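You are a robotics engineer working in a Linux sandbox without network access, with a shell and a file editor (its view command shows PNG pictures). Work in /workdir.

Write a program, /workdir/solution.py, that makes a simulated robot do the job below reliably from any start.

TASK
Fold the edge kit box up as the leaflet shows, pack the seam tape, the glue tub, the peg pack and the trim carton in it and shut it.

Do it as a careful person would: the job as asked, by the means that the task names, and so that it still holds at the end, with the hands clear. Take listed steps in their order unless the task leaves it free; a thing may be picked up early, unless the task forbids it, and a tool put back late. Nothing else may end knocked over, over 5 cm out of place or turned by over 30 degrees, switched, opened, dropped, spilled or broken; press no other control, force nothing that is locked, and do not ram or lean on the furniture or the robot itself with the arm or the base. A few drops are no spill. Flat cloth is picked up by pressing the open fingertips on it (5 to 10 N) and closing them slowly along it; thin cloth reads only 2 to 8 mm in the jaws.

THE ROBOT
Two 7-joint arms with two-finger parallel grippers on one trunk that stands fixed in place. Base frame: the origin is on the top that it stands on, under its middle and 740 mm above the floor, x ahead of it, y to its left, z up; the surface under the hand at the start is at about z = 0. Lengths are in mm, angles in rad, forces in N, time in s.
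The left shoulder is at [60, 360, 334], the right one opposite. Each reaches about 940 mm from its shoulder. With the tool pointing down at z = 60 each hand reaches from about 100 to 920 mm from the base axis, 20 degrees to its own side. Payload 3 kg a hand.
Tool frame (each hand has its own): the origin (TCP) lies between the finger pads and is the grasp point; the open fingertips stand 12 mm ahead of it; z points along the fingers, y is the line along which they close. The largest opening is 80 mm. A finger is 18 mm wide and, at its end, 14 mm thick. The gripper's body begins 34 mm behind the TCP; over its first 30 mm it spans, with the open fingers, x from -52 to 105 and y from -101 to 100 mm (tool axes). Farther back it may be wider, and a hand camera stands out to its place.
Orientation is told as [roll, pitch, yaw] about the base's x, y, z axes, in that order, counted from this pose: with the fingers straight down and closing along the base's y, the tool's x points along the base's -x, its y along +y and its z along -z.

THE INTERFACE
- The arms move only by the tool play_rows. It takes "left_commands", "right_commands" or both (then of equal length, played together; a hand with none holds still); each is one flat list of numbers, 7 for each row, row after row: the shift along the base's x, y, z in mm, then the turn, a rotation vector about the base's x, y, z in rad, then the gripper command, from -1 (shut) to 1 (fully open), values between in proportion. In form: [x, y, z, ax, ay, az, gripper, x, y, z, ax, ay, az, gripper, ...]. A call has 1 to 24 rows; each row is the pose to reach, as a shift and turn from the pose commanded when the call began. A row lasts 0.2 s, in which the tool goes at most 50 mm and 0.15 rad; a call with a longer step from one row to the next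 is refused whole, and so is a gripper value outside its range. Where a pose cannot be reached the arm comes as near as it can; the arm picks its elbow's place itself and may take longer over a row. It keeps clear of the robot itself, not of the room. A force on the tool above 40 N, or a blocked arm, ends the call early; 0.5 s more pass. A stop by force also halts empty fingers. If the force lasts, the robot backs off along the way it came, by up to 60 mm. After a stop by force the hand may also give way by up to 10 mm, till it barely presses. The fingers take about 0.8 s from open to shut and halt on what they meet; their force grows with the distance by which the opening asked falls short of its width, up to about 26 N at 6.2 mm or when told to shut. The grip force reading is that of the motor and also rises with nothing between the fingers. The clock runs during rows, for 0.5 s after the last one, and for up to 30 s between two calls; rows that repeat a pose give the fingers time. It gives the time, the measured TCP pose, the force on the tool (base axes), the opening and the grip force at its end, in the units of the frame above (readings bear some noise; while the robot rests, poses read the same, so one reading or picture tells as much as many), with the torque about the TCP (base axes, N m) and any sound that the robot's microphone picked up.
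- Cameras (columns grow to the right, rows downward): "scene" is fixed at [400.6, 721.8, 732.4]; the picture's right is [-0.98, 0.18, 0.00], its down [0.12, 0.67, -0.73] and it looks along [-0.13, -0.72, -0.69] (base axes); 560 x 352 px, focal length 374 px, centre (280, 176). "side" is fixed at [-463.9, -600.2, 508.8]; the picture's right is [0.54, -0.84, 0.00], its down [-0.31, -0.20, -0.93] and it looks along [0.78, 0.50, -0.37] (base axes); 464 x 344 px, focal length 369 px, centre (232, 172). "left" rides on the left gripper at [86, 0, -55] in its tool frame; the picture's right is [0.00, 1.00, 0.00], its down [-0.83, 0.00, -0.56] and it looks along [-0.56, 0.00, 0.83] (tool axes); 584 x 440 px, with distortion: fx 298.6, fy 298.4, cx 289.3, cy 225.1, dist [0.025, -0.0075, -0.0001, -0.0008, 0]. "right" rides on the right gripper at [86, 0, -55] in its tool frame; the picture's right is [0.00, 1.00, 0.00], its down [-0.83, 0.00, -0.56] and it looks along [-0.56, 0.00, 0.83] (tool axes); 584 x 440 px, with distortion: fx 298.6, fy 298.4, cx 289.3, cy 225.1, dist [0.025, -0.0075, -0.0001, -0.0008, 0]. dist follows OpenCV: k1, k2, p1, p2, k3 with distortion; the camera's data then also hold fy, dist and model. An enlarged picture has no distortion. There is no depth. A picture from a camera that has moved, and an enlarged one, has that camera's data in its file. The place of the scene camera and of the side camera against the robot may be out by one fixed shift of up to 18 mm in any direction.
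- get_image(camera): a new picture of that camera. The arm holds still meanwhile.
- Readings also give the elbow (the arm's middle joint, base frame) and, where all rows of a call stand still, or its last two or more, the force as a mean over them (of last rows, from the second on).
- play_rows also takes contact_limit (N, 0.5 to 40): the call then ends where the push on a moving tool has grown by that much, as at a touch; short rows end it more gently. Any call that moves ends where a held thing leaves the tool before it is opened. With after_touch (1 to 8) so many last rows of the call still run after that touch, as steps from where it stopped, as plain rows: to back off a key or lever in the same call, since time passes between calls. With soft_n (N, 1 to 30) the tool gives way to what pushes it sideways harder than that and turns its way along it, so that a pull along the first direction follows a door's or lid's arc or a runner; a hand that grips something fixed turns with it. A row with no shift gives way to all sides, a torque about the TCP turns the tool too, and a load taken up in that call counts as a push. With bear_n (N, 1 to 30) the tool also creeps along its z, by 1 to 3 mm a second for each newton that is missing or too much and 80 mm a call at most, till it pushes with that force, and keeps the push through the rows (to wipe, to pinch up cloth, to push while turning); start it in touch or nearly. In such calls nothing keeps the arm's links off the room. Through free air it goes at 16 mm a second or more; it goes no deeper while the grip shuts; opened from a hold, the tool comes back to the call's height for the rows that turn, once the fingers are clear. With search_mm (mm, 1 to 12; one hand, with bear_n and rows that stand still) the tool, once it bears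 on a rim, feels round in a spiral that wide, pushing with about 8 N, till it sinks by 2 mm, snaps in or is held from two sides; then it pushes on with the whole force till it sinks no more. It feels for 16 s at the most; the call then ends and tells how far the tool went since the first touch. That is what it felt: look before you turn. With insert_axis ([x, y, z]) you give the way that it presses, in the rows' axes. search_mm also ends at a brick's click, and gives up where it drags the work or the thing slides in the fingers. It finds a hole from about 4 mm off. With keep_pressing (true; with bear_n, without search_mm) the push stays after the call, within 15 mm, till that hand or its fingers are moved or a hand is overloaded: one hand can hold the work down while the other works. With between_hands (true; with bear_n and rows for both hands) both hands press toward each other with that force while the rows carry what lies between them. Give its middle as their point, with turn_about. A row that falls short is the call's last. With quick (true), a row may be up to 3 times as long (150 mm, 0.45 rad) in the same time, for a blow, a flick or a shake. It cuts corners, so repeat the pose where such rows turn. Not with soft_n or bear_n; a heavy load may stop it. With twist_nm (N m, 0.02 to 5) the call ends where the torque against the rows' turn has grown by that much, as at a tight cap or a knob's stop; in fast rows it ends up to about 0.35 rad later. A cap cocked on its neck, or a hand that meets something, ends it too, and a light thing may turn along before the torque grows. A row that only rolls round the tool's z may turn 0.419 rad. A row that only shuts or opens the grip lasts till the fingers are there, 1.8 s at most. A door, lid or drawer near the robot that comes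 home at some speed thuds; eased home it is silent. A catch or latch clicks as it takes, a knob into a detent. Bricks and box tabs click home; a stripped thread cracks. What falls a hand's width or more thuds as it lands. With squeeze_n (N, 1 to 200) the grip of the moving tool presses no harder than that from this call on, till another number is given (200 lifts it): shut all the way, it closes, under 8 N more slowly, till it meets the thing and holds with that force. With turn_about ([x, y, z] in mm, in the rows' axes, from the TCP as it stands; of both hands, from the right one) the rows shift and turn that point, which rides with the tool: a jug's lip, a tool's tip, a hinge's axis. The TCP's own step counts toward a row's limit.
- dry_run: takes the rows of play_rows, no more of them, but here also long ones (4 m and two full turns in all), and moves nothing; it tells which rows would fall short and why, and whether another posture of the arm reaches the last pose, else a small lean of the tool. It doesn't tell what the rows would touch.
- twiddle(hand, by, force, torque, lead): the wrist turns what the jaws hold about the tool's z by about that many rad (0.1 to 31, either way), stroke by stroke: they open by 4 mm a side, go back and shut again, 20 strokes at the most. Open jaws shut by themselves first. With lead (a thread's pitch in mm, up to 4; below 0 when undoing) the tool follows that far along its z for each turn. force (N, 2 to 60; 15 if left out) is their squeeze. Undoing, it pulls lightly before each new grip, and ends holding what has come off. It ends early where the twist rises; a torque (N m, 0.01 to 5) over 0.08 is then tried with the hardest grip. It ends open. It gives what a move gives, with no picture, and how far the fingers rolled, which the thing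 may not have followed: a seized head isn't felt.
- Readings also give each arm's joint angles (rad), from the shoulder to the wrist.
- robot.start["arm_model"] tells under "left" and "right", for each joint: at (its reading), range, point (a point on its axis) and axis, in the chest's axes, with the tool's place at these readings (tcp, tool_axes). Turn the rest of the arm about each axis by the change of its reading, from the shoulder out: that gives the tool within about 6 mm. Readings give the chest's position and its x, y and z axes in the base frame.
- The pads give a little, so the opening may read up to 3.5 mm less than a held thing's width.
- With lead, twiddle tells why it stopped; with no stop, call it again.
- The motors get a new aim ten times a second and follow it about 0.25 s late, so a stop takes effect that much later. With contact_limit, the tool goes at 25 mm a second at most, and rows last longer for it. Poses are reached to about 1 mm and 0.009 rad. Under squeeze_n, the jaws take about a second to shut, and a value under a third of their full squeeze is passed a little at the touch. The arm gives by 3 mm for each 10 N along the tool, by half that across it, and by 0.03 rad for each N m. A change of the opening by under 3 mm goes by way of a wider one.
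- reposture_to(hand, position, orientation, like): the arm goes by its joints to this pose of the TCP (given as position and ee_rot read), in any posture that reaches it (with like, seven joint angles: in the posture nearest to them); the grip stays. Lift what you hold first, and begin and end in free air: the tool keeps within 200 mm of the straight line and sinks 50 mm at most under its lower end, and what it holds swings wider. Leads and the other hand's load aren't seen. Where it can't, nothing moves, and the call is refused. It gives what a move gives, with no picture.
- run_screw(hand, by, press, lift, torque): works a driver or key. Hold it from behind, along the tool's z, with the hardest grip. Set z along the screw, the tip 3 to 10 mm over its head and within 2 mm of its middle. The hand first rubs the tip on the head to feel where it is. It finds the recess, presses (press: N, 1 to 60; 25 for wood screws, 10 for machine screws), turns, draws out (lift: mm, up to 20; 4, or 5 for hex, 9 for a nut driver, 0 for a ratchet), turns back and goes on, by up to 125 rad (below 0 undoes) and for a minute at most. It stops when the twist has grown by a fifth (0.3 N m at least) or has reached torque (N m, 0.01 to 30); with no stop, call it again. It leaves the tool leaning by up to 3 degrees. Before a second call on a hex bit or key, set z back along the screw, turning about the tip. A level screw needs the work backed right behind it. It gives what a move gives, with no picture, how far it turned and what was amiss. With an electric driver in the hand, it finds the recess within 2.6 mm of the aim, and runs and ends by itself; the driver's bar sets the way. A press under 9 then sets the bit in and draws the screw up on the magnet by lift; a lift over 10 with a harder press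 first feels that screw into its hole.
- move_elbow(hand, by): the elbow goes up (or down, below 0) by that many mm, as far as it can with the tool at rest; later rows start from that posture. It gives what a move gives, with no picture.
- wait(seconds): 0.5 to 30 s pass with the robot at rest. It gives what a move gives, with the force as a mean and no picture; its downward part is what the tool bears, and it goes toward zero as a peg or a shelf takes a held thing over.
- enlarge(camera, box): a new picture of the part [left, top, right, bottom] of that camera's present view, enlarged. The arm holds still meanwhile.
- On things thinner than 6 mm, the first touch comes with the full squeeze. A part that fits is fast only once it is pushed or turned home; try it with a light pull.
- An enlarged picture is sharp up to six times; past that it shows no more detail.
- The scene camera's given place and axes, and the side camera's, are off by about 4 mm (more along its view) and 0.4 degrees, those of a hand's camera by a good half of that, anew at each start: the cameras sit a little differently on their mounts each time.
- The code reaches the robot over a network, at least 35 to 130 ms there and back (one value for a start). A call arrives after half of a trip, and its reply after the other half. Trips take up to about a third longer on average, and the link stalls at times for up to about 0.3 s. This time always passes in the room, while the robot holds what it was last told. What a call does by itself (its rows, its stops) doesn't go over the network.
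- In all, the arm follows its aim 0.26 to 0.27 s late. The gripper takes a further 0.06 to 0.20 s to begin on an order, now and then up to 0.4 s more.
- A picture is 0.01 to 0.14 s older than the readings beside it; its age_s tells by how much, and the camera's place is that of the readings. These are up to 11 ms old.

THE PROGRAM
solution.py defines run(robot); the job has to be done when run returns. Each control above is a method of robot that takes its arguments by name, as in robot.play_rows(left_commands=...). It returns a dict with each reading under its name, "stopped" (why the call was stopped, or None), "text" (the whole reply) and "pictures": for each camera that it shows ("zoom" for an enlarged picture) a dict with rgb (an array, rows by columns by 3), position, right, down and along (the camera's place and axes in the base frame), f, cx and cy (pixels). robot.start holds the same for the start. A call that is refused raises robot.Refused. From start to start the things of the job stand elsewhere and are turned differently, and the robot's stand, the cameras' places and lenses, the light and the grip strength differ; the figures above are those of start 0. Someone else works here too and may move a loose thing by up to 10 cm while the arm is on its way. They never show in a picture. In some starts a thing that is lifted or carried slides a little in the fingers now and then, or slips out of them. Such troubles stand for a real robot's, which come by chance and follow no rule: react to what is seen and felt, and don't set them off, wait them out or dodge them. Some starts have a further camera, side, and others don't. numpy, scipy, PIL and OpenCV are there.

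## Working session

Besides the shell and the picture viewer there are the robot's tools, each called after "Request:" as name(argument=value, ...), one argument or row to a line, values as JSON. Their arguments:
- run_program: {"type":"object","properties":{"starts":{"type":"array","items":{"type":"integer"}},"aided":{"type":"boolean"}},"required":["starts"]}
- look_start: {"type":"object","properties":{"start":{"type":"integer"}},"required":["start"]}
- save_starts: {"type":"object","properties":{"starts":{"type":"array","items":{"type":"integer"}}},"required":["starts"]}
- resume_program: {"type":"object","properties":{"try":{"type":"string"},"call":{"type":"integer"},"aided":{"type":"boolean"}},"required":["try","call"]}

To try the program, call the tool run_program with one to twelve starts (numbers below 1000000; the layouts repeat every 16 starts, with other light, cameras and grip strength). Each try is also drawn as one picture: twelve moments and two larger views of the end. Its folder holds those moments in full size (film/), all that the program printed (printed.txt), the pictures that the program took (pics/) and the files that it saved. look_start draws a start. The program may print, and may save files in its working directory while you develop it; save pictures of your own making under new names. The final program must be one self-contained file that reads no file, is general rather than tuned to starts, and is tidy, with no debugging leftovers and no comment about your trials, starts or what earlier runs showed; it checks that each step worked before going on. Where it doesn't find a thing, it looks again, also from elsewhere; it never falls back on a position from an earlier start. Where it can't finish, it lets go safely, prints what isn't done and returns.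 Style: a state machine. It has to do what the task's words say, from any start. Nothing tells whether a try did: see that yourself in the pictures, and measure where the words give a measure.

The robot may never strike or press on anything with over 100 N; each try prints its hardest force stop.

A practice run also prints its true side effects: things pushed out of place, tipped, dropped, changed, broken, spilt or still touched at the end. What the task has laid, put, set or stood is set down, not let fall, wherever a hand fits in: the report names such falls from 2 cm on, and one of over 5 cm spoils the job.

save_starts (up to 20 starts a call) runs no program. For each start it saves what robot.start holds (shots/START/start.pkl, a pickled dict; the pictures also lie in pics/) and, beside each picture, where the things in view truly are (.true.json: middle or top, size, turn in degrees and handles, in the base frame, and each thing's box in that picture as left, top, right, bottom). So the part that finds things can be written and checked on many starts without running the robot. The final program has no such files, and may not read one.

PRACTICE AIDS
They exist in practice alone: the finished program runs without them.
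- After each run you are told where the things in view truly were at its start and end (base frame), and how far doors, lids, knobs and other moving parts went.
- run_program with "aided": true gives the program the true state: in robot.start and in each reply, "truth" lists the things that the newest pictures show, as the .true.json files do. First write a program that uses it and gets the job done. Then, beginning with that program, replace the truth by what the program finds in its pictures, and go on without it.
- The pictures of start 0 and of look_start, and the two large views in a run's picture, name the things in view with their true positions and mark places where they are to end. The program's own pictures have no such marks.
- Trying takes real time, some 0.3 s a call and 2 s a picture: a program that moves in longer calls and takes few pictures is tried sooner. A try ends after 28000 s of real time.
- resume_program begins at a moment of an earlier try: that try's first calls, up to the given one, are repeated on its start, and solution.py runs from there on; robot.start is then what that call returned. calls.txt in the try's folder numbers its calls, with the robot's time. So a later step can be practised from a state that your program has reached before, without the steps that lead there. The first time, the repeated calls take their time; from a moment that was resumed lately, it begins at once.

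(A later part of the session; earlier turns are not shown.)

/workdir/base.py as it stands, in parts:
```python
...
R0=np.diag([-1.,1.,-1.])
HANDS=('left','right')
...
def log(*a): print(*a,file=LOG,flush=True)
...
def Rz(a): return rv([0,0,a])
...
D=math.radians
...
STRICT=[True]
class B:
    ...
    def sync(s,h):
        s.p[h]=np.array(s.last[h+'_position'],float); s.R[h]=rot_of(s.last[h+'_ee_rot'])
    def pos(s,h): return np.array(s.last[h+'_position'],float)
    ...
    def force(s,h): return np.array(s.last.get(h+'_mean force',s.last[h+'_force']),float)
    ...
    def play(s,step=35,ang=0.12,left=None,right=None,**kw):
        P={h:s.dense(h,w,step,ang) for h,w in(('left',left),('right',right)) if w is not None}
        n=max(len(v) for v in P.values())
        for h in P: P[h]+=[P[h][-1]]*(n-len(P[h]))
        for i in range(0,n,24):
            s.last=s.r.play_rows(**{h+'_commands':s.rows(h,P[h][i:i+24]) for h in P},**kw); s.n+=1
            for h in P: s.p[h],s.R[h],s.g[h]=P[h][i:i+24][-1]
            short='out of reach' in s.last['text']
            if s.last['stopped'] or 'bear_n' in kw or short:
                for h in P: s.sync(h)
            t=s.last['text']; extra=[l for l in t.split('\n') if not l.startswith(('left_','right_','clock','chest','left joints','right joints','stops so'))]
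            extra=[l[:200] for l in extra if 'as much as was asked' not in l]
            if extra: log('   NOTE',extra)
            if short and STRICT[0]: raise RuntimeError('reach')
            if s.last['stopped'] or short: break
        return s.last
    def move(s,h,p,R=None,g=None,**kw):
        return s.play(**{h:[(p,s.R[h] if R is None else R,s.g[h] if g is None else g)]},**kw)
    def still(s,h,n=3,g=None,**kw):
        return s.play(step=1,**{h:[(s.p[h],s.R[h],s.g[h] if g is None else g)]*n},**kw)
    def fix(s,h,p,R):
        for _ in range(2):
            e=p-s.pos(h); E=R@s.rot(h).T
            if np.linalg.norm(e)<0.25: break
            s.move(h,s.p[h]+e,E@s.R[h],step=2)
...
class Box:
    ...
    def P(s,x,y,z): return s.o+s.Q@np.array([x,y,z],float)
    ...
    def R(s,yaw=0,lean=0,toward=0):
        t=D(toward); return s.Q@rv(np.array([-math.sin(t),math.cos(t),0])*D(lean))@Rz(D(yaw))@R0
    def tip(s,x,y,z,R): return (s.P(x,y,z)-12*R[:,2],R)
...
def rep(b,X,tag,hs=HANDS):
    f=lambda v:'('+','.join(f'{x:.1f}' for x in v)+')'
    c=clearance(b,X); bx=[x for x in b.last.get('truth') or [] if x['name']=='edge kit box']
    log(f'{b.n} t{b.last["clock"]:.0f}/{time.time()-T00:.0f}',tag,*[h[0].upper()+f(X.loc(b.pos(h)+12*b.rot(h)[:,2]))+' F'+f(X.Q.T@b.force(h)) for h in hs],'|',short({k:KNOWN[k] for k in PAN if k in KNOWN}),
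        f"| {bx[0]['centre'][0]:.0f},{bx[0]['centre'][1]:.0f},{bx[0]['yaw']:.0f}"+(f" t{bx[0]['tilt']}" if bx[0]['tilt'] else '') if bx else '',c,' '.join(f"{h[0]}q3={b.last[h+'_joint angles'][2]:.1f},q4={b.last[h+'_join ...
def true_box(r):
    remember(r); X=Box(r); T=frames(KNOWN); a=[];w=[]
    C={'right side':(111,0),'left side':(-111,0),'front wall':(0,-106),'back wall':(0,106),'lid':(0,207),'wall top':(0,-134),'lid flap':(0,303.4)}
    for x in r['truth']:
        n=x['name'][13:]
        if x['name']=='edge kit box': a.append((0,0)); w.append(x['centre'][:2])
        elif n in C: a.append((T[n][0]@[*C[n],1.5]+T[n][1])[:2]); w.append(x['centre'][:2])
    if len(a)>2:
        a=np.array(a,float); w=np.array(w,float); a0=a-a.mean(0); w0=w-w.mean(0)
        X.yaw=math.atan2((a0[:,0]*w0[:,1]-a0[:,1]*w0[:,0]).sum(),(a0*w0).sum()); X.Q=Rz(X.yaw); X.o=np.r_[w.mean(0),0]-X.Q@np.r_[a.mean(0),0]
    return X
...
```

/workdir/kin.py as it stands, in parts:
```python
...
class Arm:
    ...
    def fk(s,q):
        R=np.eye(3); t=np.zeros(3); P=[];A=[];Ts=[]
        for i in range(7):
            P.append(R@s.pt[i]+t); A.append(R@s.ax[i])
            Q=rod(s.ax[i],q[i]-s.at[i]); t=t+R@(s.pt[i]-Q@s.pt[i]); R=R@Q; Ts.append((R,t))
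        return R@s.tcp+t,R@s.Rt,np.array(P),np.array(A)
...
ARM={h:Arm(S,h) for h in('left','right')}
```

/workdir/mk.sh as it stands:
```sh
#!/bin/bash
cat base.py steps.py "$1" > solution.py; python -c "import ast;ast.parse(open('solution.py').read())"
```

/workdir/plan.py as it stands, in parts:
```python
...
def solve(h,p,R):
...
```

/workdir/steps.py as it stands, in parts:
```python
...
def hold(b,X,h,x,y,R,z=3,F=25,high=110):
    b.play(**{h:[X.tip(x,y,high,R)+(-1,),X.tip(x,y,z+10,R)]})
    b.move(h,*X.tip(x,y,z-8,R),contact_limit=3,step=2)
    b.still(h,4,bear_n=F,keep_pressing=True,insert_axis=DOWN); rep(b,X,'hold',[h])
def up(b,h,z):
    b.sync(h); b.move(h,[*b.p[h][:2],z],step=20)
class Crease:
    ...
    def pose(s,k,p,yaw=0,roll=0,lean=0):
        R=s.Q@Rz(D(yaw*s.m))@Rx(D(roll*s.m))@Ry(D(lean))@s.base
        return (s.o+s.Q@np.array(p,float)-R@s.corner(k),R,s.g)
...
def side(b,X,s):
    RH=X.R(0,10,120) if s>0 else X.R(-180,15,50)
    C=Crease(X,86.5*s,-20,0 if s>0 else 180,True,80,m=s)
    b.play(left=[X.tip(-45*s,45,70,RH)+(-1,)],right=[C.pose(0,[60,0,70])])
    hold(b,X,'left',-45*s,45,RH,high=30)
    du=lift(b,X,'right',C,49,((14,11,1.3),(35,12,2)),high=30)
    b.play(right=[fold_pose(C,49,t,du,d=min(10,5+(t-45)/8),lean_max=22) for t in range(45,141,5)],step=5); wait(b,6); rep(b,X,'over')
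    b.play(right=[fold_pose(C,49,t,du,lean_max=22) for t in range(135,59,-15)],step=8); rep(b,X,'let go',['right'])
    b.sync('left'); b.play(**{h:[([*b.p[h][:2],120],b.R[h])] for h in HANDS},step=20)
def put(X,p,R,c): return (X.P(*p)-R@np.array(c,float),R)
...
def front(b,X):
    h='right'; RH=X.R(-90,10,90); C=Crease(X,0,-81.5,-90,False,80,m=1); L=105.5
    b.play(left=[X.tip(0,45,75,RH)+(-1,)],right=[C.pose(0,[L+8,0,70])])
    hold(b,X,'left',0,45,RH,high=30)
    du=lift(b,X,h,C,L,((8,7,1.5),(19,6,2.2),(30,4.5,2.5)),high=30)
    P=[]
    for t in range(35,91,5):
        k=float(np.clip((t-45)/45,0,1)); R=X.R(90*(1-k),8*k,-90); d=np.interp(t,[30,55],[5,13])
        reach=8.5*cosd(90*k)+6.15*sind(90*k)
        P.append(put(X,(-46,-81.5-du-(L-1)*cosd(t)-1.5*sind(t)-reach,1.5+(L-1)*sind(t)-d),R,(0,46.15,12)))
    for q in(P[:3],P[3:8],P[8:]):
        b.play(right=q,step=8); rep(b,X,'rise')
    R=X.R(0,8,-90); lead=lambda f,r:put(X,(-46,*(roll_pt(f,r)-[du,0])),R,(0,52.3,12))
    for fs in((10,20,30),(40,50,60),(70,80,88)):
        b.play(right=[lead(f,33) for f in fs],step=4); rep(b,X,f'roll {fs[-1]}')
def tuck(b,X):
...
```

Request:
resume_program(
  try="runs/038_start1",
  call=94,
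  aided=true,
)

```text
start 1: the program ran to its end; ended at 208 s after 9 calls; force stops 0; side effects: edge box is still touched; edge box inner is still touched; edge box right side is still touched; picture: runs/039_start1/film.png
truly, at the start (base frame, mm): edge kit box middle [246.0, -175.0, 2.0], turned 19.0 degrees; seam tape middle [248.0, -511.0, 10.0], turned 173.0 degrees; edge kit box inside top [245.0, -173.0, 3.0], turned 19.0 degrees; glue tub middle [141.0, -576.0, 12.0], turned -8.0 degrees; peg pack middle [412.0, -487.0, 11.0], turned 135.0 degrees; trim carton middle [255.0, -629.0, 10.0], turned 100.0 degrees; box leaflet middle [570.0, -217.0, 133.0], turned -91.0 degrees; edge kit box right back ear middle [316.0, -39.0, 2.0], turned to 0.0 degrees (shut 90.0, open 0.0); edge kit box inner wall middle [299.0, -328.0, 2.0], turned to 0.0 degrees (shut 90.0, open 0.0); edge kit box right side middle [351.0, -138.0, 2.0], turned to 0.0 degrees (shut 90.0, open 0.0); edge kit box wall top middle [290.0, -302.0, 2.0], turned to -0.0 degrees (shut 90.0, open 0.0); edge kit box right front ear middle [386.0, -240.0, 2.0], turned to -0.0 degrees (shut 90.0, open 0.0); edge kit box right lid wing middle [272.0, 57.0, 2.0], turned to 0.0 degrees (shut 90.0, open 0.0); edge kit box front wall middle [280.0, -275.0, 2.0], turned to -0.0 degrees (shut 90.0, open 0.0); edge kit box left front ear middle [176.0, -313.0, 2.0], turned to -0.0 degrees (shut 90.0, open 0.0); edge kit box back wall middle [211.0, -75.0, 2.0], turned to -0.0 degrees (shut 90.0, open 0.0)
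truly, at the end (base frame, mm): edge kit box middle [296.0, -19.0, 1.0], turned 27.0 degrees; seam tape middle [248.0, -511.0, 10.0], turned 173.0 degrees; edge kit box inside top [295.0, -17.0, 3.0], turned 27.0 degrees; glue tub middle [141.0, -576.0, 12.0], turned -8.0 degrees; peg pack middle [412.0, -487.0, 11.0], turned 135.0 degrees; trim carton middle [255.0, -629.0, 10.0], turned 100.0 degrees; edge kit box inner wall middle [364.0, -155.0, 37.0], turned to 8.7 degrees (shut 90.0, open 0.0); edge kit box back wall middle [248.0, 76.0, 2.0], turned to 0.2 degrees (shut 90.0, open 0.0); edge kit box wall top middle [354.0, -136.0, 21.0], turned to 9.6 degrees (shut 90.0, open 0.0); edge kit box front wall middle [343.0, -112.0, 10.0], turned to 20.5 degrees (shut 90.0, open 0.0); edge kit box right side middle [376.0, 22.0, 26.0], turned to 81.0 degrees (shut 90.0, open 0.0); edge kit box left side middle [214.0, -60.0, 26.0], turned to 78.7 degrees (shut 90.0, open 0.0); edge kit box right back ear middle [329.0, 116.0, 26.0], turned to -1.0 degrees (shut 90.0, open 0.0); edge kit box left back ear middle [166.0, 34.0, 25.0], turned to -0.8 degrees (shut 90.0, open 0.0); edge kit box right front ear middle [388.0, -65.0, 30.0], turned to 79.9 degrees (shut 90.0, open 0.0); edge kit box left front ear middle [276.0, -119.0, 31.0], turned to 86.0 degrees (shut 90.0, open 0.0)
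truly, parts that move: edge kit box right back ear turns from 90 (shut) to 0 (open) degrees: 0 at the start, -9.7 to 0.1 on the way, -1 at the end; edge kit box inner wall turns from 90 (shut) to 0 (open) degrees: 0 at the start, 0 to 8.7 on the way, 8.7 at the end; edge kit box right side turns from 90 (shut) to 0 (open) degrees: 0 at the start, 0 to 139.2 on the way, 81 at the end; edge kit box wall top turns from 90 (shut) to 0 (open) degrees: -0 at the start, -0 to 9.7 on the way, 9.6 at the end; edge kit box right front ear turns from 90 (shut) to 0 (open) degrees: -0 at the start, -9.7 to 139 on the way, 79.9 at the end; edge kit box right lid wing turns from 90 (shut) to 0 (open) degrees: 0 at the start, 0 to 0 on the way, 0 at the end; edge kit box front wall turns from 90 (shut) to 0 (open) degrees: -0 at the start, -0 to 20.5 on the way, 20.5 at the end; edge kit box left front ear turns from 90 (shut) to 0 (open) degrees: -0 at the start, -6.2 to 148.9 on the way, 86 at the end
```

```bash
cd /workdir && cat $(ls -d /workdir/runs/* | tail -1)/log.txt
```

```text
left [1.244, 0.459, -0.003, 2.494, 1.747, -0.044, -1.614] [126.6, 155.6, 579.0] [276.1  23.8  16.2]
right [-1.274, -0.466, 2.051, 2.724, 1.215, 0.422, -2.351] [79.1, -169.3, 598.1] [ 378.1 -182.6   63. ]
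[0, 5, 0] right hand would fall short: row 1 (row 1: the arm would meet the other arm; short by 5.0 mm and 0.0 rad; another posture of the arm reaches the last pose)
[0, 20, 10] right hand would fall short: row 1 (row 1: the arm would meet the other arm; short by 22.0 mm and 0.0 rad; another posture of the arm reaches the last pose)
[0, 60, 40] right hand would fall short: row 1 (row 1: the arm would meet the other arm; short by 72.0 mm and 0.0 rad; another posture of the arm reaches the last pose)
[0, 100, 50] right hand would fall short: row 1 (row 1: the arm would meet the other arm; short by 112.0 mm and 0.0 rad; another posture of the arm reaches the last pose)
clock: 207.0
left_position: [276.1, 23.8, 16.2]
left_ee_rot: [0.019, -0.185, -1.107]
left_force: [0.6, 1.7, 23.7]
left_still pressing with: 25
left_ft_torque: [0.37, -0.21, -0.07]
left_grip_width: 0.0
left [1.244, 0.459, -0.003, 2.494, 1.749, -0.044, -1.614] [126.6, 155.6, 579.0] [276.1  23.8  16.2]
right [-1.274, -0.466, 2.051, 2.724, 1.216, 0.422, -2.351] [79.1, -169.3, 598.1] [ 378.2 -182.6   62.9]
[0, 5, 0] right hand would fall short: row 1 (row 1: the arm would meet the other arm; short by 5.0 mm and 0.0 rad; another posture of the arm reaches the last pose)
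[0, 20, 10] right hand would fall short: row 1 (row 1: the arm would meet the other arm; short by 22.0 mm and 0.0 rad; another posture of the arm reaches the last pose)
[0, 60, 40] right hand would fall short: row 1 (row 1: the arm would meet the other arm; short by 72.0 mm and 0.0 rad; another posture of the arm reaches the last pose)
[0, 100, 50] right hand would fall short: row 1 (row 1: the arm would meet the other arm; short by 112.0 mm and 0.0 rad; another posture of the arm reaches the last pose)
```

```bash
cd /workdir
python - <<'E'
s=open('base.py').read()
i=s.index("""' '.join(f"{h[0]}q3"""); j=s.index("\ndef true_box")
s=s[:i]+"""f"q5 {b.last['left_joint angles'][4]:.1f},{b.last['right_joint angles'][4]:.1f} el {np.linalg.norm(np.subtract(b.last['left_elbow'],b.last['right_elbow'])):.0f}")"""+s[j:]
s=s.replace("""            if s.last['stopped'] or short: break
        return s.last""","""            if s.last['stopped'] or short: break
        for h in P:
            if np.linalg.norm(s.force(h))<2.5 and np.linalg.norm(s.pos(h)-s.p[h])>2.5: log('   resync',h,s.pos(h)-s.p[h]); s.sync(h)
        return s.last
    def posture(s,h,p,R,swing=-1):
        sg=1 if h=='right' else -1; a=sg*math.atan2(p[1]+360*sg,p[0]-60)+0.25*swing
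        q7=a-sg*math.atan2(-R[1,0],-R[0,0])-1.3*swing; q7=(q7+3.9)%(2*math.pi)-3.9
        t=s.last['clock']
        s.last=s.r.reposture_to(hand=h,position=[float(v) for v in p],orientation=[float(v) for v in Rot.from_matrix(R@R0).as_euler('xyz')],like=[a,0.35,0,2.55,1.3*swing,0.1,float(np.clip(q7,-3.5,2))]); s.n+=1
        s.sync(h); log('   posture',h,s.last[h+'_joint angles'],s.last[h+'_elbow'],round(s.last['clock']-t,1),s.pos(h)-p)""")
open('base.py','w').write(s)
s=open('steps.py').read()
s=s.replace("""    b.sync('left'); b.play(**{h:[([*b.p[h][:2],120],b.R[h])] for h in HANDS},step=20)""","""    b.sync('left'); b.play(**{h:[([*b.p[h][:2],120],b.R[h])] for h in HANDS},step=20)""")
open('steps.py','w').write(s)
E
cat > e.py <<'E'
@safe
def run(b):
    X=true_box(b.last)
    b.posture('right',X.P(0,-200,140),X.R(90)); b.posture('left',X.P(0,50,130),X.R(-90,10,90))
    X=true_box(b.last); front(b,X)
    X=true_box(b.last); tuck(b,X)
E
./mk.sh e.py
cat > L.sh <<'E'
#!/bin/bash
cat $(ls -d /workdir/runs/* | tail -1)/log.txt | sed -e 's/ !l.body-[a-z ]* -\?[0-9]*//g' | cut -c1-230
E
```

```text
(no output)
```

Request:
resume_program(
  try="runs/038_start1",
  call=79,
  aided=true,
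)

```text
start 1: the program ran to its end; ended at 210 s after 16 calls; force stops 0; side effects: edge box is still touched; edge box inner is still touched; edge box right side is still touched; picture: runs/040_start1/film.png
truly, at the start (base frame, mm): edge kit box middle [246.0, -175.0, 2.0], turned 19.0 degrees; seam tape middle [248.0, -511.0, 10.0], turned 173.0 degrees; edge kit box inside top [245.0, -173.0, 3.0], turned 19.0 degrees; glue tub middle [141.0, -576.0, 12.0], turned -8.0 degrees; peg pack middle [412.0, -487.0, 11.0], turned 135.0 degrees; trim carton middle [255.0, -629.0, 10.0], turned 100.0 degrees; box leaflet middle [570.0, -217.0, 133.0], turned -91.0 degrees; edge kit box right back ear middle [316.0, -39.0, 2.0], turned to 0.0 degrees (shut 90.0, open 0.0); edge kit box inner wall middle [299.0, -328.0, 2.0], turned to 0.0 degrees (shut 90.0, open 0.0); edge kit box right side middle [351.0, -138.0, 2.0], turned to 0.0 degrees (shut 90.0, open 0.0); edge kit box wall top middle [290.0, -302.0, 2.0], turned to -0.0 degrees (shut 90.0, open 0.0); edge kit box right front ear middle [386.0, -240.0, 2.0], turned to -0.0 degrees (shut 90.0, open 0.0); edge kit box right lid wing middle [272.0, 57.0, 2.0], turned to 0.0 degrees (shut 90.0, open 0.0); edge kit box front wall middle [280.0, -275.0, 2.0], turned to -0.0 degrees (shut 90.0, open 0.0); edge kit box left front ear middle [176.0, -313.0, 2.0], turned to -0.0 degrees (shut 90.0, open 0.0); edge kit box back wall middle [211.0, -75.0, 2.0], turned to -0.0 degrees (shut 90.0, open 0.0)
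truly, at the end (base frame, mm): edge kit box middle [296.0, -19.0, 1.0], turned 27.0 degrees; seam tape middle [248.0, -511.0, 10.0], turned 173.0 degrees; edge kit box inside top [295.0, -18.0, 3.0], turned 27.0 degrees; glue tub middle [141.0, -576.0, 12.0], turned -8.0 degrees; peg pack middle [412.0, -487.0, 11.0], turned 135.0 degrees; trim carton middle [255.0, -629.0, 10.0], turned 100.0 degrees; edge kit box inner wall middle [369.0, -161.0, 18.0], turned to 5.0 degrees (shut 90.0, open 0.0); edge kit box back wall middle [248.0, 76.0, 2.0], turned to 0.2 degrees (shut 90.0, open 0.0); edge kit box wall top middle [357.0, -138.0, 9.0], turned to 5.4 degrees (shut 90.0, open 0.0); edge kit box front wall middle [344.0, -114.0, 5.0], turned to 7.9 degrees (shut 90.0, open 0.0); edge kit box right side middle [377.0, 22.0, 26.0], turned to 79.4 degrees (shut 90.0, open 0.0); edge kit box left side middle [215.0, -60.0, 26.0], turned to 79.5 degrees (shut 90.0, open 0.0); edge kit box right back ear middle [330.0, 117.0, 25.0], turned to -1.0 degrees (shut 90.0, open 0.0); edge kit box left back ear middle [167.0, 34.0, 25.0], turned to -0.8 degrees (shut 90.0, open 0.0); edge kit box right front ear middle [390.0, -65.0, 31.0], turned to 79.9 degrees (shut 90.0, open 0.0); edge kit box left front ear middle [277.0, -119.0, 31.0], turned to 86.0 degrees (shut 90.0, open 0.0)
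truly, parts that move: edge kit box right back ear turns from 90 (shut) to 0 (open) degrees: 0 at the start, -9.7 to 0.1 on the way, -1 at the end; edge kit box inner wall turns from 90 (shut) to 0 (open) degrees: 0 at the start, 0 to 5 on the way, 5 at the end; edge kit box right side turns from 90 (shut) to 0 (open) degrees: 0 at the start, 0 to 139.2 on the way, 79.4 at the end; edge kit box wall top turns from 90 (shut) to 0 (open) degrees: -0 at the start, -0 to 5.4 on the way, 5.4 at the end; edge kit box right front ear turns from 90 (shut) to 0 (open) degrees: -0 at the start, -9.7 to 139 on the way, 79.9 at the end; edge kit box right lid wing turns from 90 (shut) to 0 (open) degrees: 0 at the start, 0 to 0 on the way, 0 at the end; edge kit box front wall turns from 90 (shut) to 0 (open) degrees: -0 at the start, -0 to 7.9 on the way, 7.9 at the end; edge kit box left front ear turns from 90 (shut) to 0 (open) degrees: -0 at the start, -6.2 to 148.9 on the way, 86 at the end
```

```bash
cd /workdir && ./L.sh
```

```text
   posture right [1.178, -0.187, -0.784, 2.827, -0.297, 0.463, -1.372] [113.6, -381.1, 652.6] 5.7 [0.5 0.1 0.2]
   posture left [1.848, -0.066, -0.895, 2.843, -0.161, 0.169, 0.007] [112.4, 315.6, 652.2] 2.1 [-0.1  0.2  0.1]
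6 t194/212 hold L(2.4,44.7,4.3) F(2.0,2.3,20.2) | RS=80 LS=80 RFE=80 LFE=86 | 297,-19,27  q5 1.7,0.3 el 447
12 t203/222 edge [105.7  52.4   0.9] R(0.4,-197.5,1.5) F(-1.6,-6.0,0.7) | RS=79 LS=80 RFE=80 LFE=86 | 297,-19,27  q5 1.7,0.9 el 383
14 t206/227 handover [105.6 -52.2   1.7] R(-0.2,-197.0,3.7) F(-1.2,-8.7,0.0) | RS=79 LS=80 RFE=80 LFE=86 FW=2 | 296,-19,27  q5 1.7,1.0 el 389
15 t209/230 lift 8 [104.6 -52.4  12.1] R(-0.4,-196.2,14.1) F(-1.7,-6.7,0.6) | RS=79 LS=80 RFE=80 LFE=86 FW=5 WT=4 IW=3 | 296,-19,27  q5 1.7,0.9 el 385
   NOTE ['stopped in row 6 (left hand): the arm was blocked (hand on something outside); the commanded pose is now the measured one']
16 t210/233 lift 19 [103.  -52.5  21.5] R(-0.5,-194.5,23.5) F(0.0,-1.0,-0.2) | RS=79 LS=80 RFE=80 LFE=86 FW=8 WT=5 IW=5 | 296,-19,27  q5 1.7,1.0 el 380
FAILED lift
```

```bash
cd /workdir
python - <<'E'
s=open('steps.py').read()
s=s.replace("h='right'; RH=X.R(-90,10,90); C=Crease","h='right'; RH=X.R(-180,15,90); C=Crease")
s=s.replace("""b.play(left=[X.tip(0,45,75,RH)+(-1,)],right=[C.pose(0,[L+8,0,70])])
    hold(b,X,'left',0,45,RH,high=30)""","""b.play(left=[X.tip(35,52,95,RH)+(-1,)],right=[C.pose(0,[L+8,0,70])])
    hold(b,X,'left',35,52,RH,high=30,z=6)""")
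open('steps.py','w').write(s)
E
cat > e.py <<'E'
@safe
def run(b):
    X=true_box(b.last)
    front(b,X)
    X=true_box(b.last); tuck(b,X)
E
./mk.sh e.py
```

```text
(no output)
```

Request:
resume_program(
  try="runs/038_start1",
  call=79,
  aided=true,
)

```text
start 1: the program ran to its end; ended at 190 s after 5 calls; force stops 0; side effects: edge box is still touched; picture: runs/041_start1/film.png
truly, at the start (base frame, mm): edge kit box middle [246.0, -175.0, 2.0], turned 19.0 degrees; seam tape middle [248.0, -511.0, 10.0], turned 173.0 degrees; edge kit box inside top [245.0, -173.0, 3.0], turned 19.0 degrees; glue tub middle [141.0, -576.0, 12.0], turned -8.0 degrees; peg pack middle [412.0, -487.0, 11.0], turned 135.0 degrees; trim carton middle [255.0, -629.0, 10.0], turned 100.0 degrees; box leaflet middle [570.0, -217.0, 133.0], turned -91.0 degrees; edge kit box right back ear middle [316.0, -39.0, 2.0], turned to 0.0 degrees (shut 90.0, open 0.0); edge kit box inner wall middle [299.0, -328.0, 2.0], turned to 0.0 degrees (shut 90.0, open 0.0); edge kit box right side middle [351.0, -138.0, 2.0], turned to 0.0 degrees (shut 90.0, open 0.0); edge kit box wall top middle [290.0, -302.0, 2.0], turned to -0.0 degrees (shut 90.0, open 0.0); edge kit box right front ear middle [386.0, -240.0, 2.0], turned to -0.0 degrees (shut 90.0, open 0.0); edge kit box right lid wing middle [272.0, 57.0, 2.0], turned to 0.0 degrees (shut 90.0, open 0.0); edge kit box front wall middle [280.0, -275.0, 2.0], turned to -0.0 degrees (shut 90.0, open 0.0); edge kit box left front ear middle [176.0, -313.0, 2.0], turned to -0.0 degrees (shut 90.0, open 0.0); edge kit box back wall middle [211.0, -75.0, 2.0], turned to -0.0 degrees (shut 90.0, open 0.0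)
truly, at the end (base frame, mm): edge kit box middle [297.0, -19.0, 1.0], turned 27.0 degrees; seam tape middle [248.0, -511.0, 10.0], turned 173.0 degrees; edge kit box inside top [296.0, -18.0, 3.0], turned 27.0 degrees; glue tub middle [141.0, -576.0, 12.0], turned -8.0 degrees; peg pack middle [412.0, -487.0, 11.0], turned 135.0 degrees; trim carton middle [255.0, -629.0, 10.0], turned 100.0 degrees; edge kit box back wall middle [248.0, 76.0, 2.0], turned to 0.2 degrees (shut 90.0, open 0.0); edge kit box inner wall middle [370.0, -163.0, 2.0], turned to -0.0 degrees (shut 90.0, open 0.0); edge kit box right back ear middle [329.0, 116.0, 26.0], turned to -1.0 degrees (shut 90.0, open 0.0); edge kit box right side middle [377.0, 22.0, 26.0], turned to 81.5 degrees (shut 90.0, open 0.0); edge kit box wall top middle [357.0, -139.0, 2.0], turned to 0.0 degrees (shut 90.0, open 0.0); edge kit box front wall middle [345.0, -114.0, 2.0], turned to 0.0 degrees (shut 90.0, open 0.0); edge kit box left back ear middle [168.0, 34.0, 26.0], turned to -0.8 degrees (shut 90.0, open 0.0); edge kit box left side middle [216.0, -60.0, 26.0], turned to 80.7 degrees (shut 90.0, open 0.0); edge kit box right front ear middle [389.0, -65.0, 30.0], turned to 79.9 degrees (shut 90.0, open 0.0); edge kit box left front ear middle [278.0, -119.0, 30.0], turned to 86.0 degrees (shut 90.0, open 0.0)
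truly, parts that move: edge kit box right back ear turns from 90 (shut) to 0 (open) degrees: 0 at the start, -1 to 0 on the way, -1 at the end; edge kit box inner wall turns from 90 (shut) to 0 (open) degrees: 0 at the start, 0 to 0 on the way, -0 at the end; edge kit box right side turns from 90 (shut) to 0 (open) degrees: 0 at the start, 0 to 81.5 on the way, 81.5 at the end; edge kit box wall top turns from 90 (shut) to 0 (open) degrees: -0 at the start, -0 to -0 on the way, 0 at the end; edge kit box right front ear turns from 90 (shut) to 0 (open) degrees: -0 at the start, -0 to 79.9 on the way, 79.9 at the end; edge kit box right lid wing turns from 90 (shut) to 0 (open) degrees: 0 at the start, 0 to 0 on the way, 0 at the end; edge kit box front wall turns from 90 (shut) to 0 (open) degrees: -0 at the start, -0 to -0 on the way, 0 at the end; edge kit box left front ear turns from 90 (shut) to 0 (open) degrees: -0 at the start, -0 to 86 on the way, 86 at the end
```

```bash
cd /workdir && ./L.sh
```

```text
4 t189/8 hold L(35.2,51.9,3.7) F(2.1,1.0,19.3) | RS=82 LS=81 RFE=80 LFE=86 | 297,-19,27  q5 2.1,0.4 el 430
   NOTE ['right hand out of reach, approached as far as the arm can: row 3 (row 3: the arm would meet the other arm; short by 10.0 mm and 0.0 rad)']
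FAILED reach
```

```bash
cd /workdir && cat > e.py <<'E'
@safe
def run(b):
    np.set_printoptions(precision=2)
    STRICT[0]=False
    def J(t,h='right'): log(t,np.array(b.last[h+'_joint angles']),np.round(b.last[h+'_elbow']))
    b.play(left=[([350,420,350],R0,1)]); J('start')
    Y=lambda y:Rz(D(y))@R0
    b.move('right',[386,-198,200],Y(117)); J('a')
    b.still('right',24); J('still')
    b.move('right',[386,-198,40]); J('down')
    b.still('right',24); J('still')
    for k in range(2):
        b.play(right=[([386,-188,40],Y(117)),([386,-198,40],Y(117))]*6,step=5); J('wiggle')
    for y in(162,207,162,117,72,27,-18,27,72,117):
        b.move('right',[386,-198,40],Y(y)); J(f'yaw {y}')
    b.posture('right',np.array([386,-198,100.]),Y(117))
    for z in(90,80,60,40):
        b.move('right',[386,-198,z]); J(f'z {z}')
    b.posture('right',np.array([386,-198,100.]),Y(117),-2)
    for z in(90,80,60,40):
        b.move('right',[386,-198,z]); J(f'z {z}')
    for p in([380,-150,40],[360,-100,40],[330,-50,40],[300,0,40],[280,50,40],[280,-50,40],[280,-100,40],[280,-150,40]):
        b.move('right',p,Y(90)); J(f'{p}')
E
./mk.sh e.py
```

```text
(no output)
```

Request:
run_program(
  starts=[1],
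)

```text
start 1: the program ran to its end; ended at 95 s after 35 calls; force stops 1, the hardest at 44 N; side effects: none; picture: runs/042_start1/film.png
truly, at the start (base frame, mm): edge kit box middle [246.0, -175.0, 2.0], turned 19.0 degrees; seam tape middle [248.0, -511.0, 10.0], turned 173.0 degrees; edge kit box inside top [245.0, -173.0, 3.0], turned 19.0 degrees; glue tub middle [141.0, -576.0, 12.0], turned -8.0 degrees; peg pack middle [412.0, -487.0, 11.0], turned 135.0 degrees; trim carton middle [255.0, -629.0, 10.0], turned 100.0 degrees; box leaflet middle [570.0, -217.0, 133.0], turned -91.0 degrees; edge kit box right back ear middle [316.0, -39.0, 2.0], turned to 0.0 degrees (shut 90.0, open 0.0); edge kit box inner wall middle [299.0, -328.0, 2.0], turned to 0.0 degrees (shut 90.0, open 0.0); edge kit box right side middle [351.0, -138.0, 2.0], turned to 0.0 degrees (shut 90.0, open 0.0); edge kit box wall top middle [290.0, -302.0, 2.0], turned to -0.0 degrees (shut 90.0, open 0.0); edge kit box right front ear middle [386.0, -240.0, 2.0], turned to -0.0 degrees (shut 90.0, open 0.0); edge kit box right lid wing middle [272.0, 57.0, 2.0], turned to 0.0 degrees (shut 90.0, open 0.0); edge kit box front wall middle [280.0, -275.0, 2.0], turned to -0.0 degrees (shut 90.0, open 0.0); edge kit box left front ear middle [176.0, -313.0, 2.0], turned to -0.0 degrees (shut 90.0, open 0.0); edge kit box back wall middle [211.0, -75.0, 2.0], turned to -0.0 degrees (shut 90.0, open 0.0)
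truly, at the end (base frame, mm): edge kit box middle [231.0, -175.0, 2.0], turned 19.0 degrees; seam tape middle [248.0, -511.0, 10.0], turned 173.0 degrees; edge kit box inside top [230.0, -173.0, 3.0], turned 19.0 degrees; glue tub middle [141.0, -576.0, 12.0], turned -8.0 degrees; peg pack middle [412.0, -487.0, 11.0], turned 135.0 degrees; trim carton middle [255.0, -629.0, 10.0], turned 100.0 degrees; edge kit box right side middle [336.0, -138.0, 2.0], turned to -0.2 degrees (shut 90.0, open 0.0); edge kit box back wall middle [196.0, -74.0, 2.0], turned to -0.1 degrees (shut 90.0, open 0.0); edge kit box right back ear middle [301.0, -38.0, 2.0], turned to 0.0 degrees (shut 90.0, open 0.0); edge kit box front wall middle [265.0, -275.0, 2.0], turned to 0.1 degrees (shut 90.0, open 0.0); edge kit box right front ear middle [371.0, -240.0, 2.0], turned to 1.3 degrees (shut 90.0, open 0.0); edge kit box wall top middle [275.0, -301.0, 2.0], turned to 0.0 degrees (shut 90.0, open 0.0); edge kit box left side middle [126.0, -211.0, 2.0], turned to 0.0 degrees (shut 90.0, open 0.0); edge kit box inner wall middle [284.0, -327.0, 2.0], turned to -0.0 degrees (shut 90.0, open 0.0); edge kit box left back ear middle [91.0, -111.0, 2.0], turned to 0.1 degrees (shut 90.0, open 0.0); edge kit box left front ear middle [161.0, -313.0, 2.0], turned to 0.1 degrees (shut 90.0, open 0.0)
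truly, parts that move: edge kit box right back ear turns from 90 (shut) to 0 (open) degrees: 0 at the start, 0 to 0 on the way, 0 at the end; edge kit box inner wall turns from 90 (shut) to 0 (open) degrees: 0 at the start, 0 to 0 on the way, -0 at the end; edge kit box right side turns from 90 (shut) to 0 (open) degrees: 0 at the start, -0.2 to 0 on the way, -0.2 at the end; edge kit box wall top turns from 90 (shut) to 0 (open) degrees: -0 at the start, -0 to -0 on the way, 0 at the end; edge kit box right front ear turns from 90 (shut) to 0 (open) degrees: -0 at the start, -0 to 1.3 on the way, 1.3 at the end; edge kit box right lid wing turns from 90 (shut) to 0 (open) degrees: 0 at the start, 0 to 0 on the way, 0 at the end; edge kit box front wall turns from 90 (shut) to 0 (open) degrees: -0 at the start, -0 to 0.1 on the way, 0.1 at the end; edge kit box left front ear turns from 90 (shut) to 0 (open) degrees: -0 at the start, -0 to 0.1 on the way, 0.1 at the end
```

```bash
cd /workdir && ./L.sh
```

```text
start [-0.18 -0.6  -0.01  2.62 -0.01  1.12 -0.18] [ -50. -346.  638.]
a [ 0.51 -0.33 -0.05  2.81 -0.03  0.67 -1.56] [  39. -376.  659.]
still [ 0.51 -0.33 -0.05  2.81 -0.03  0.67 -1.56] [  39. -376.  659.]
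down [ 0.49  0.24 -0.02  2.8   0.02  0.1  -1.59] [ 201. -289.  624.]
still [ 0.49  0.24 -0.02  2.8   0.02  0.1  -1.59] [ 201. -289.  624.]
wiggle [ 0.48  0.24 -0.02  2.8   0.01  0.11 -1.58] [ 195. -290.  620.]
wiggle [ 0.49  0.24 -0.02  2.8   0.02  0.1  -1.59] [ 197. -287.  621.]
yaw 162 [ 0.28  0.25  0.11  2.79 -0.26  0.11 -2.18] [ 206. -306.  617.]
yaw 207 [ 0.12  0.26  0.22  2.78 -0.48  0.12 -2.8 ] [ 214. -324.  618.]
yaw 162 [ 0.29  0.25  0.11  2.79 -0.26  0.11 -2.18] [ 205. -307.  620.]
yaw 117 [ 0.49  0.24 -0.02  2.8   0.04  0.1  -1.62] [ 198. -286.  622.]
yaw 72 [ 0.65  0.25 -0.12  2.79  0.28  0.1  -1.  ] [ 193. -273.  623.]
yaw 27 [ 0.82  0.26 -0.24  2.77  0.5   0.13 -0.38] [ 181. -256.  620.]
yaw -18 [ 1.01  0.29 -0.38  2.75  0.73  0.16  0.23] [ 173. -238.  616.]
yaw 27 [ 0.83  0.26 -0.24  2.78  0.51  0.13 -0.39] [ 184. -259.  619.]
yaw 72 [ 0.68  0.25 -0.14  2.79  0.29  0.11 -1.  ] [ 191. -271.  621.]
yaw 117 [ 0.46  0.24  0.    2.8   0.02  0.1  -1.59] [ 201. -291.  623.]
   posture right [0.047, 0.003, 0.414, 2.841, 0.009, 0.293, -1.59] [137.0, -325.0, 647.7] 1.6 [-0.4 -0.3 -0.1]
z 90 [ 0.04  0.04  0.4   2.84 -0.05  0.26 -1.55] [ 149. -326.  646.]
z 80 [ 0.05  0.09  0.38  2.83 -0.13  0.23 -1.49] [ 163. -326.  643.]
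z 60 [ 0.1   0.17  0.29  2.81 -0.27  0.17 -1.39] [ 188. -323.  628.]
z 40 [ 0.19  0.26  0.17  2.79 -0.38  0.11 -1.3 ] [ 210. -316.  618.]
   posture right [-0.099, 0.328, 0.428, 2.782, -0.595, 0.229, -1.15] [237.2, -340.3, 610.5] 1.6 [-38.   -3.4 -80.7]
z 90 [-0.39  0.09  0.81  2.75 -0.11  0.47 -1.54] [ 162. -339.  642.]
z 80 [-0.37  0.14  0.77  2.74 -0.19  0.44 -1.47] [ 177. -342.  636.]
z 60 [-0.3   0.23  0.67  2.73 -0.35  0.39 -1.37] [ 204. -352.  630.]
z 40 [-0.23  0.31  0.56  2.7  -0.47  0.35 -1.28] [ 228. -354.  616.]
[380, -150, 40] [ 0.13  0.29  0.33  2.72 -0.55  0.17 -0.59] [ 223. -314.  613.]
[360, -100, 40] [ 0.25  0.32  0.35  2.67 -0.54  0.2  -0.46] [ 222. -293.  610.]
[330, -50, 40] [ 0.38  0.35  0.35  2.63 -0.54  0.22 -0.32] [ 216. -268.  605.]
[300, 0, 40] [ 0.5   0.38  0.37  2.56 -0.53  0.26 -0.2 ] [ 212. -243.  600.]
[280, 50, 40] [ 0.6   0.43  0.39  2.46 -0.52  0.32 -0.12] [ 210. -219.  589.]
[280, -50, 40] [ 0.48  0.29  0.34  2.72 -0.57  0.17 -0.2 ] [ 195. -258.  615.]
[280, -100, 40] [ 0.42  0.24  0.28  2.83 -0.63  0.11 -0.25] [ 186. -276.  623.]
[280, -150, 40] [ 0.41  0.19  0.15  2.92 -0.74  0.04 -0.28] [ 187. -292.  631.]
```

```bash
cd /workdir
cat > armsim.py <<'E'
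import numpy as np, math
from scipy.spatial.transform import Rotation as Rot
from kin import ARM
def track(h,q,p,R,W=np.ones(7),lam=1e-4,sub=1):
    A_=ARM[h]; lo=A_.rng[:,0]; hi=A_.rng[:,1]; q=q.copy()
    for k in range(30):
        x,Q,P,A=A_.fk(q); e=np.r_[(p-x)/1000,0.3*Rot.from_matrix(R@Q.T).as_rotvec()]
        if np.linalg.norm(e)<1e-4: break
        J=np.vstack([np.cross(A,x-P).T/1000,0.3*A.T]); w=W.copy()
        for _ in range(3):
            dq=w*(J.T@np.linalg.solve((J*w)@J.T+lam*np.eye(6),e)); bad=((q+dq<lo)|(q+dq>hi))&(w>0)
            if not bad.any(): break
            w[bad]=0
        dq*=min(1,0.1/np.abs(dq).max()); q=np.clip(q+dq,lo,hi)
    return q,np.linalg.norm(e)*1000
def capsules(h,q):
    x,R,P,A=ARM[h].fk(q); S=P[1]; E=P[3]; u=A[2]*np.sign(A[2]@(E-S))
    Wc=P[5]+A[5]*((P[4]-P[5])@A[5]); f=A[4]*np.sign(A[4]@(Wc-E)); sd=A[5]*SIDE[h]; z=R[:,2]
    F=x-207*z
    return {'up':(S,S+230*u,62),'elbow':(E-55*A[3],E+55*A[3],60),'fore':(Wc-320*f,Wc-210*f,60),'bulge':(Wc-200*f+70*sd,Wc+85*sd,42),
     'l6':(Wc-20*sd,Wc+60*sd,52),'l67':(Wc,F,48),'l7':(F-50*z,x-125*z,45),'hand':(x-67*z-70*R[:,1],x-67*z+70*R[:,1],31),'cam':(x-62*z+90*R[:,0],x-76*z,15)}
SIDE={'left':1,'right':1}
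def segd(a,b,c,d):
    t=np.linspace(0,1,9)[:,None]; p=a+(b-a)*t; v=d-c; s=np.clip((p-c)@v/(v@v),0,1)[:,None]
    return np.linalg.norm(p-c-s*v,axis=1).min()
def gap(ql,qr,skip=('hand','cam')):
    L=capsules('left',ql); R=capsules('right',qr)
    return min((segd(*a[:2],*b[:2])-a[2]-b[2],n,m) for n,a in L.items() for m,b in R.items() if not(n in skip and m in skip))
E
cat > tmp/t.py <<'E'
import sys; sys.path.insert(0,'/workdir')
from armsim import *
import armsim
np.set_printoptions(precision=2,suppress=True)
q=np.array([0.49,0.24,-0.02,2.8,0.02,0.1,-1.59]); x,R,P,A=ARM['right'].fk(q); print(x,P,A)
Rz=lambda a:Rot.from_rotvec([0,0,a]).as_matrix()
for tgt in(90,-135):
    qq=q.copy()
    for a in np.linspace(0,tgt,20): qq,e=track('right',qq,x,Rz(math.radians(a))@R)
    print(tgt,qq,e)
q=np.array([0.047,0.003,0.414,2.841,0.009,0.293,-1.59]); x,R,P,A=ARM['right'].fk(q)
for dz in range(0,61,5): q,e=track('right',q,x-[0,0,dz],R)
print(q)
for h,q in(('right',[1.178,-0.187,-0.784,2.827,-0.297,0.463,-1.372]),('left',[1.848,-0.066,-0.895,2.843,-0.161,0.169,0.007])):
    q=np.array(q); x,R,P,A=ARM[h].fk(q)
    for dz in range(0,126 if h=='right' else 115,5): q,e=track(h,q,x-[0,0,dz],R)
    print(h,q)
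ql=np.array([1.244,0.459,-0.003,2.494,1.747,-0.044,-1.614]); qr=np.array([-1.274,-0.466,2.051,2.724,1.215,0.422,-2.351])
print(ARM['left'].fk(ql)[2:],ARM['right'].fk(qr)[2:])
for a in(1,-1):
  for b in(1,-1):
    armsim.SIDE.update(left=a,right=b); print(a,b,gap(ql,qr))
E
python tmp/t.py
```

```text
[ 386.17 -197.16   40.8 ] [[  60.   -360.    334.  ]
 [  60.   -360.    334.  ]
 [ 126.31 -324.64  641.  ]
 [ 197.7  -288.4   621.38]
 [ 306.44 -235.1   247.65]
 [ 306.44 -235.1   247.65]
 [ 385.9  -196.99  140.8 ]] [[ 0.    0.    1.  ]
 [-0.47  0.88  0.  ]
 [ 0.21  0.11  0.97]
 [-0.45  0.89 -0.  ]
 [ 0.09  0.04 -0.99]
 [-0.44  0.9  -0.  ]
 [ 0.   -0.   -1.  ]]
90 [ 0.11  0.26  0.23  2.78 -0.48  0.12 -2.8 ] 0.09716187007019642
-135 [ 1.03  0.28 -0.4   2.75  0.71  0.17  0.26] 0.0076596239517632775
[ 0.18  0.25  0.18  2.79 -0.38  0.11 -1.3 ]
right [ 0.89  0.38 -0.24  2.7   0.88  0.11 -2.24]
left [ 1.38  0.44 -0.13  2.54  1.63  0.03 -1.47]
(array([[ 60.  , 360.  , 334.  ],
       [ 60.  , 360.  , 334.  ],
       [105.  , 227.41, 617.31],
       [128.96, 157.45, 580.78],
       [178.92,  12.8 , 219.07],
       [178.92,  12.8 , 219.07],
       [266.51,  39.18, 114.97]]), array([[ 0.  ,  0.  , -1.  ],
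       [ 0.95,  0.32,  0.  ],
       [-0.14,  0.42, -0.9 ],
       [ 0.95,  0.32,  0.  ],
       [-0.06,  0.18,  0.98],
       [-0.48,  0.86, -0.18],
       [-0.1 ,  0.16,  0.98]])) (array([[  60.  , -360.  ,  334.  ],
       [  60.  , -360.  ,  334.  ],
       [  18.47, -224.21,  616.37],
       [  78.42, -170.29,  599.23],
       [ 288.38, -155.55,  267.5 ],
       [ 288.38, -155.55,  267.5 ],
       [ 374.59, -184.05,  162.92]]), array([[ 0.  ,  0.  ,  1.  ],
       [ 0.96,  0.29,  0.  ],
       [-0.13,  0.43,  0.89],
       [-0.67,  0.62, -0.4 ],
       [ 0.42, -0.13, -0.9 ],
       [ 0.34,  0.94,  0.02],
       [ 0.03,  0.01, -1.  ]]))
1 1 (np.float64(30.62496204130531), 'fore', 'bulge')
1 -1 (np.float64(63.95921797074027), 'fore', 'fore')
-1 1 (np.float64(-20.743845292239087), 'bulge', 'bulge')
-1 -1 (np.float64(18.222938422418125), 'bulge', 'fore')
```

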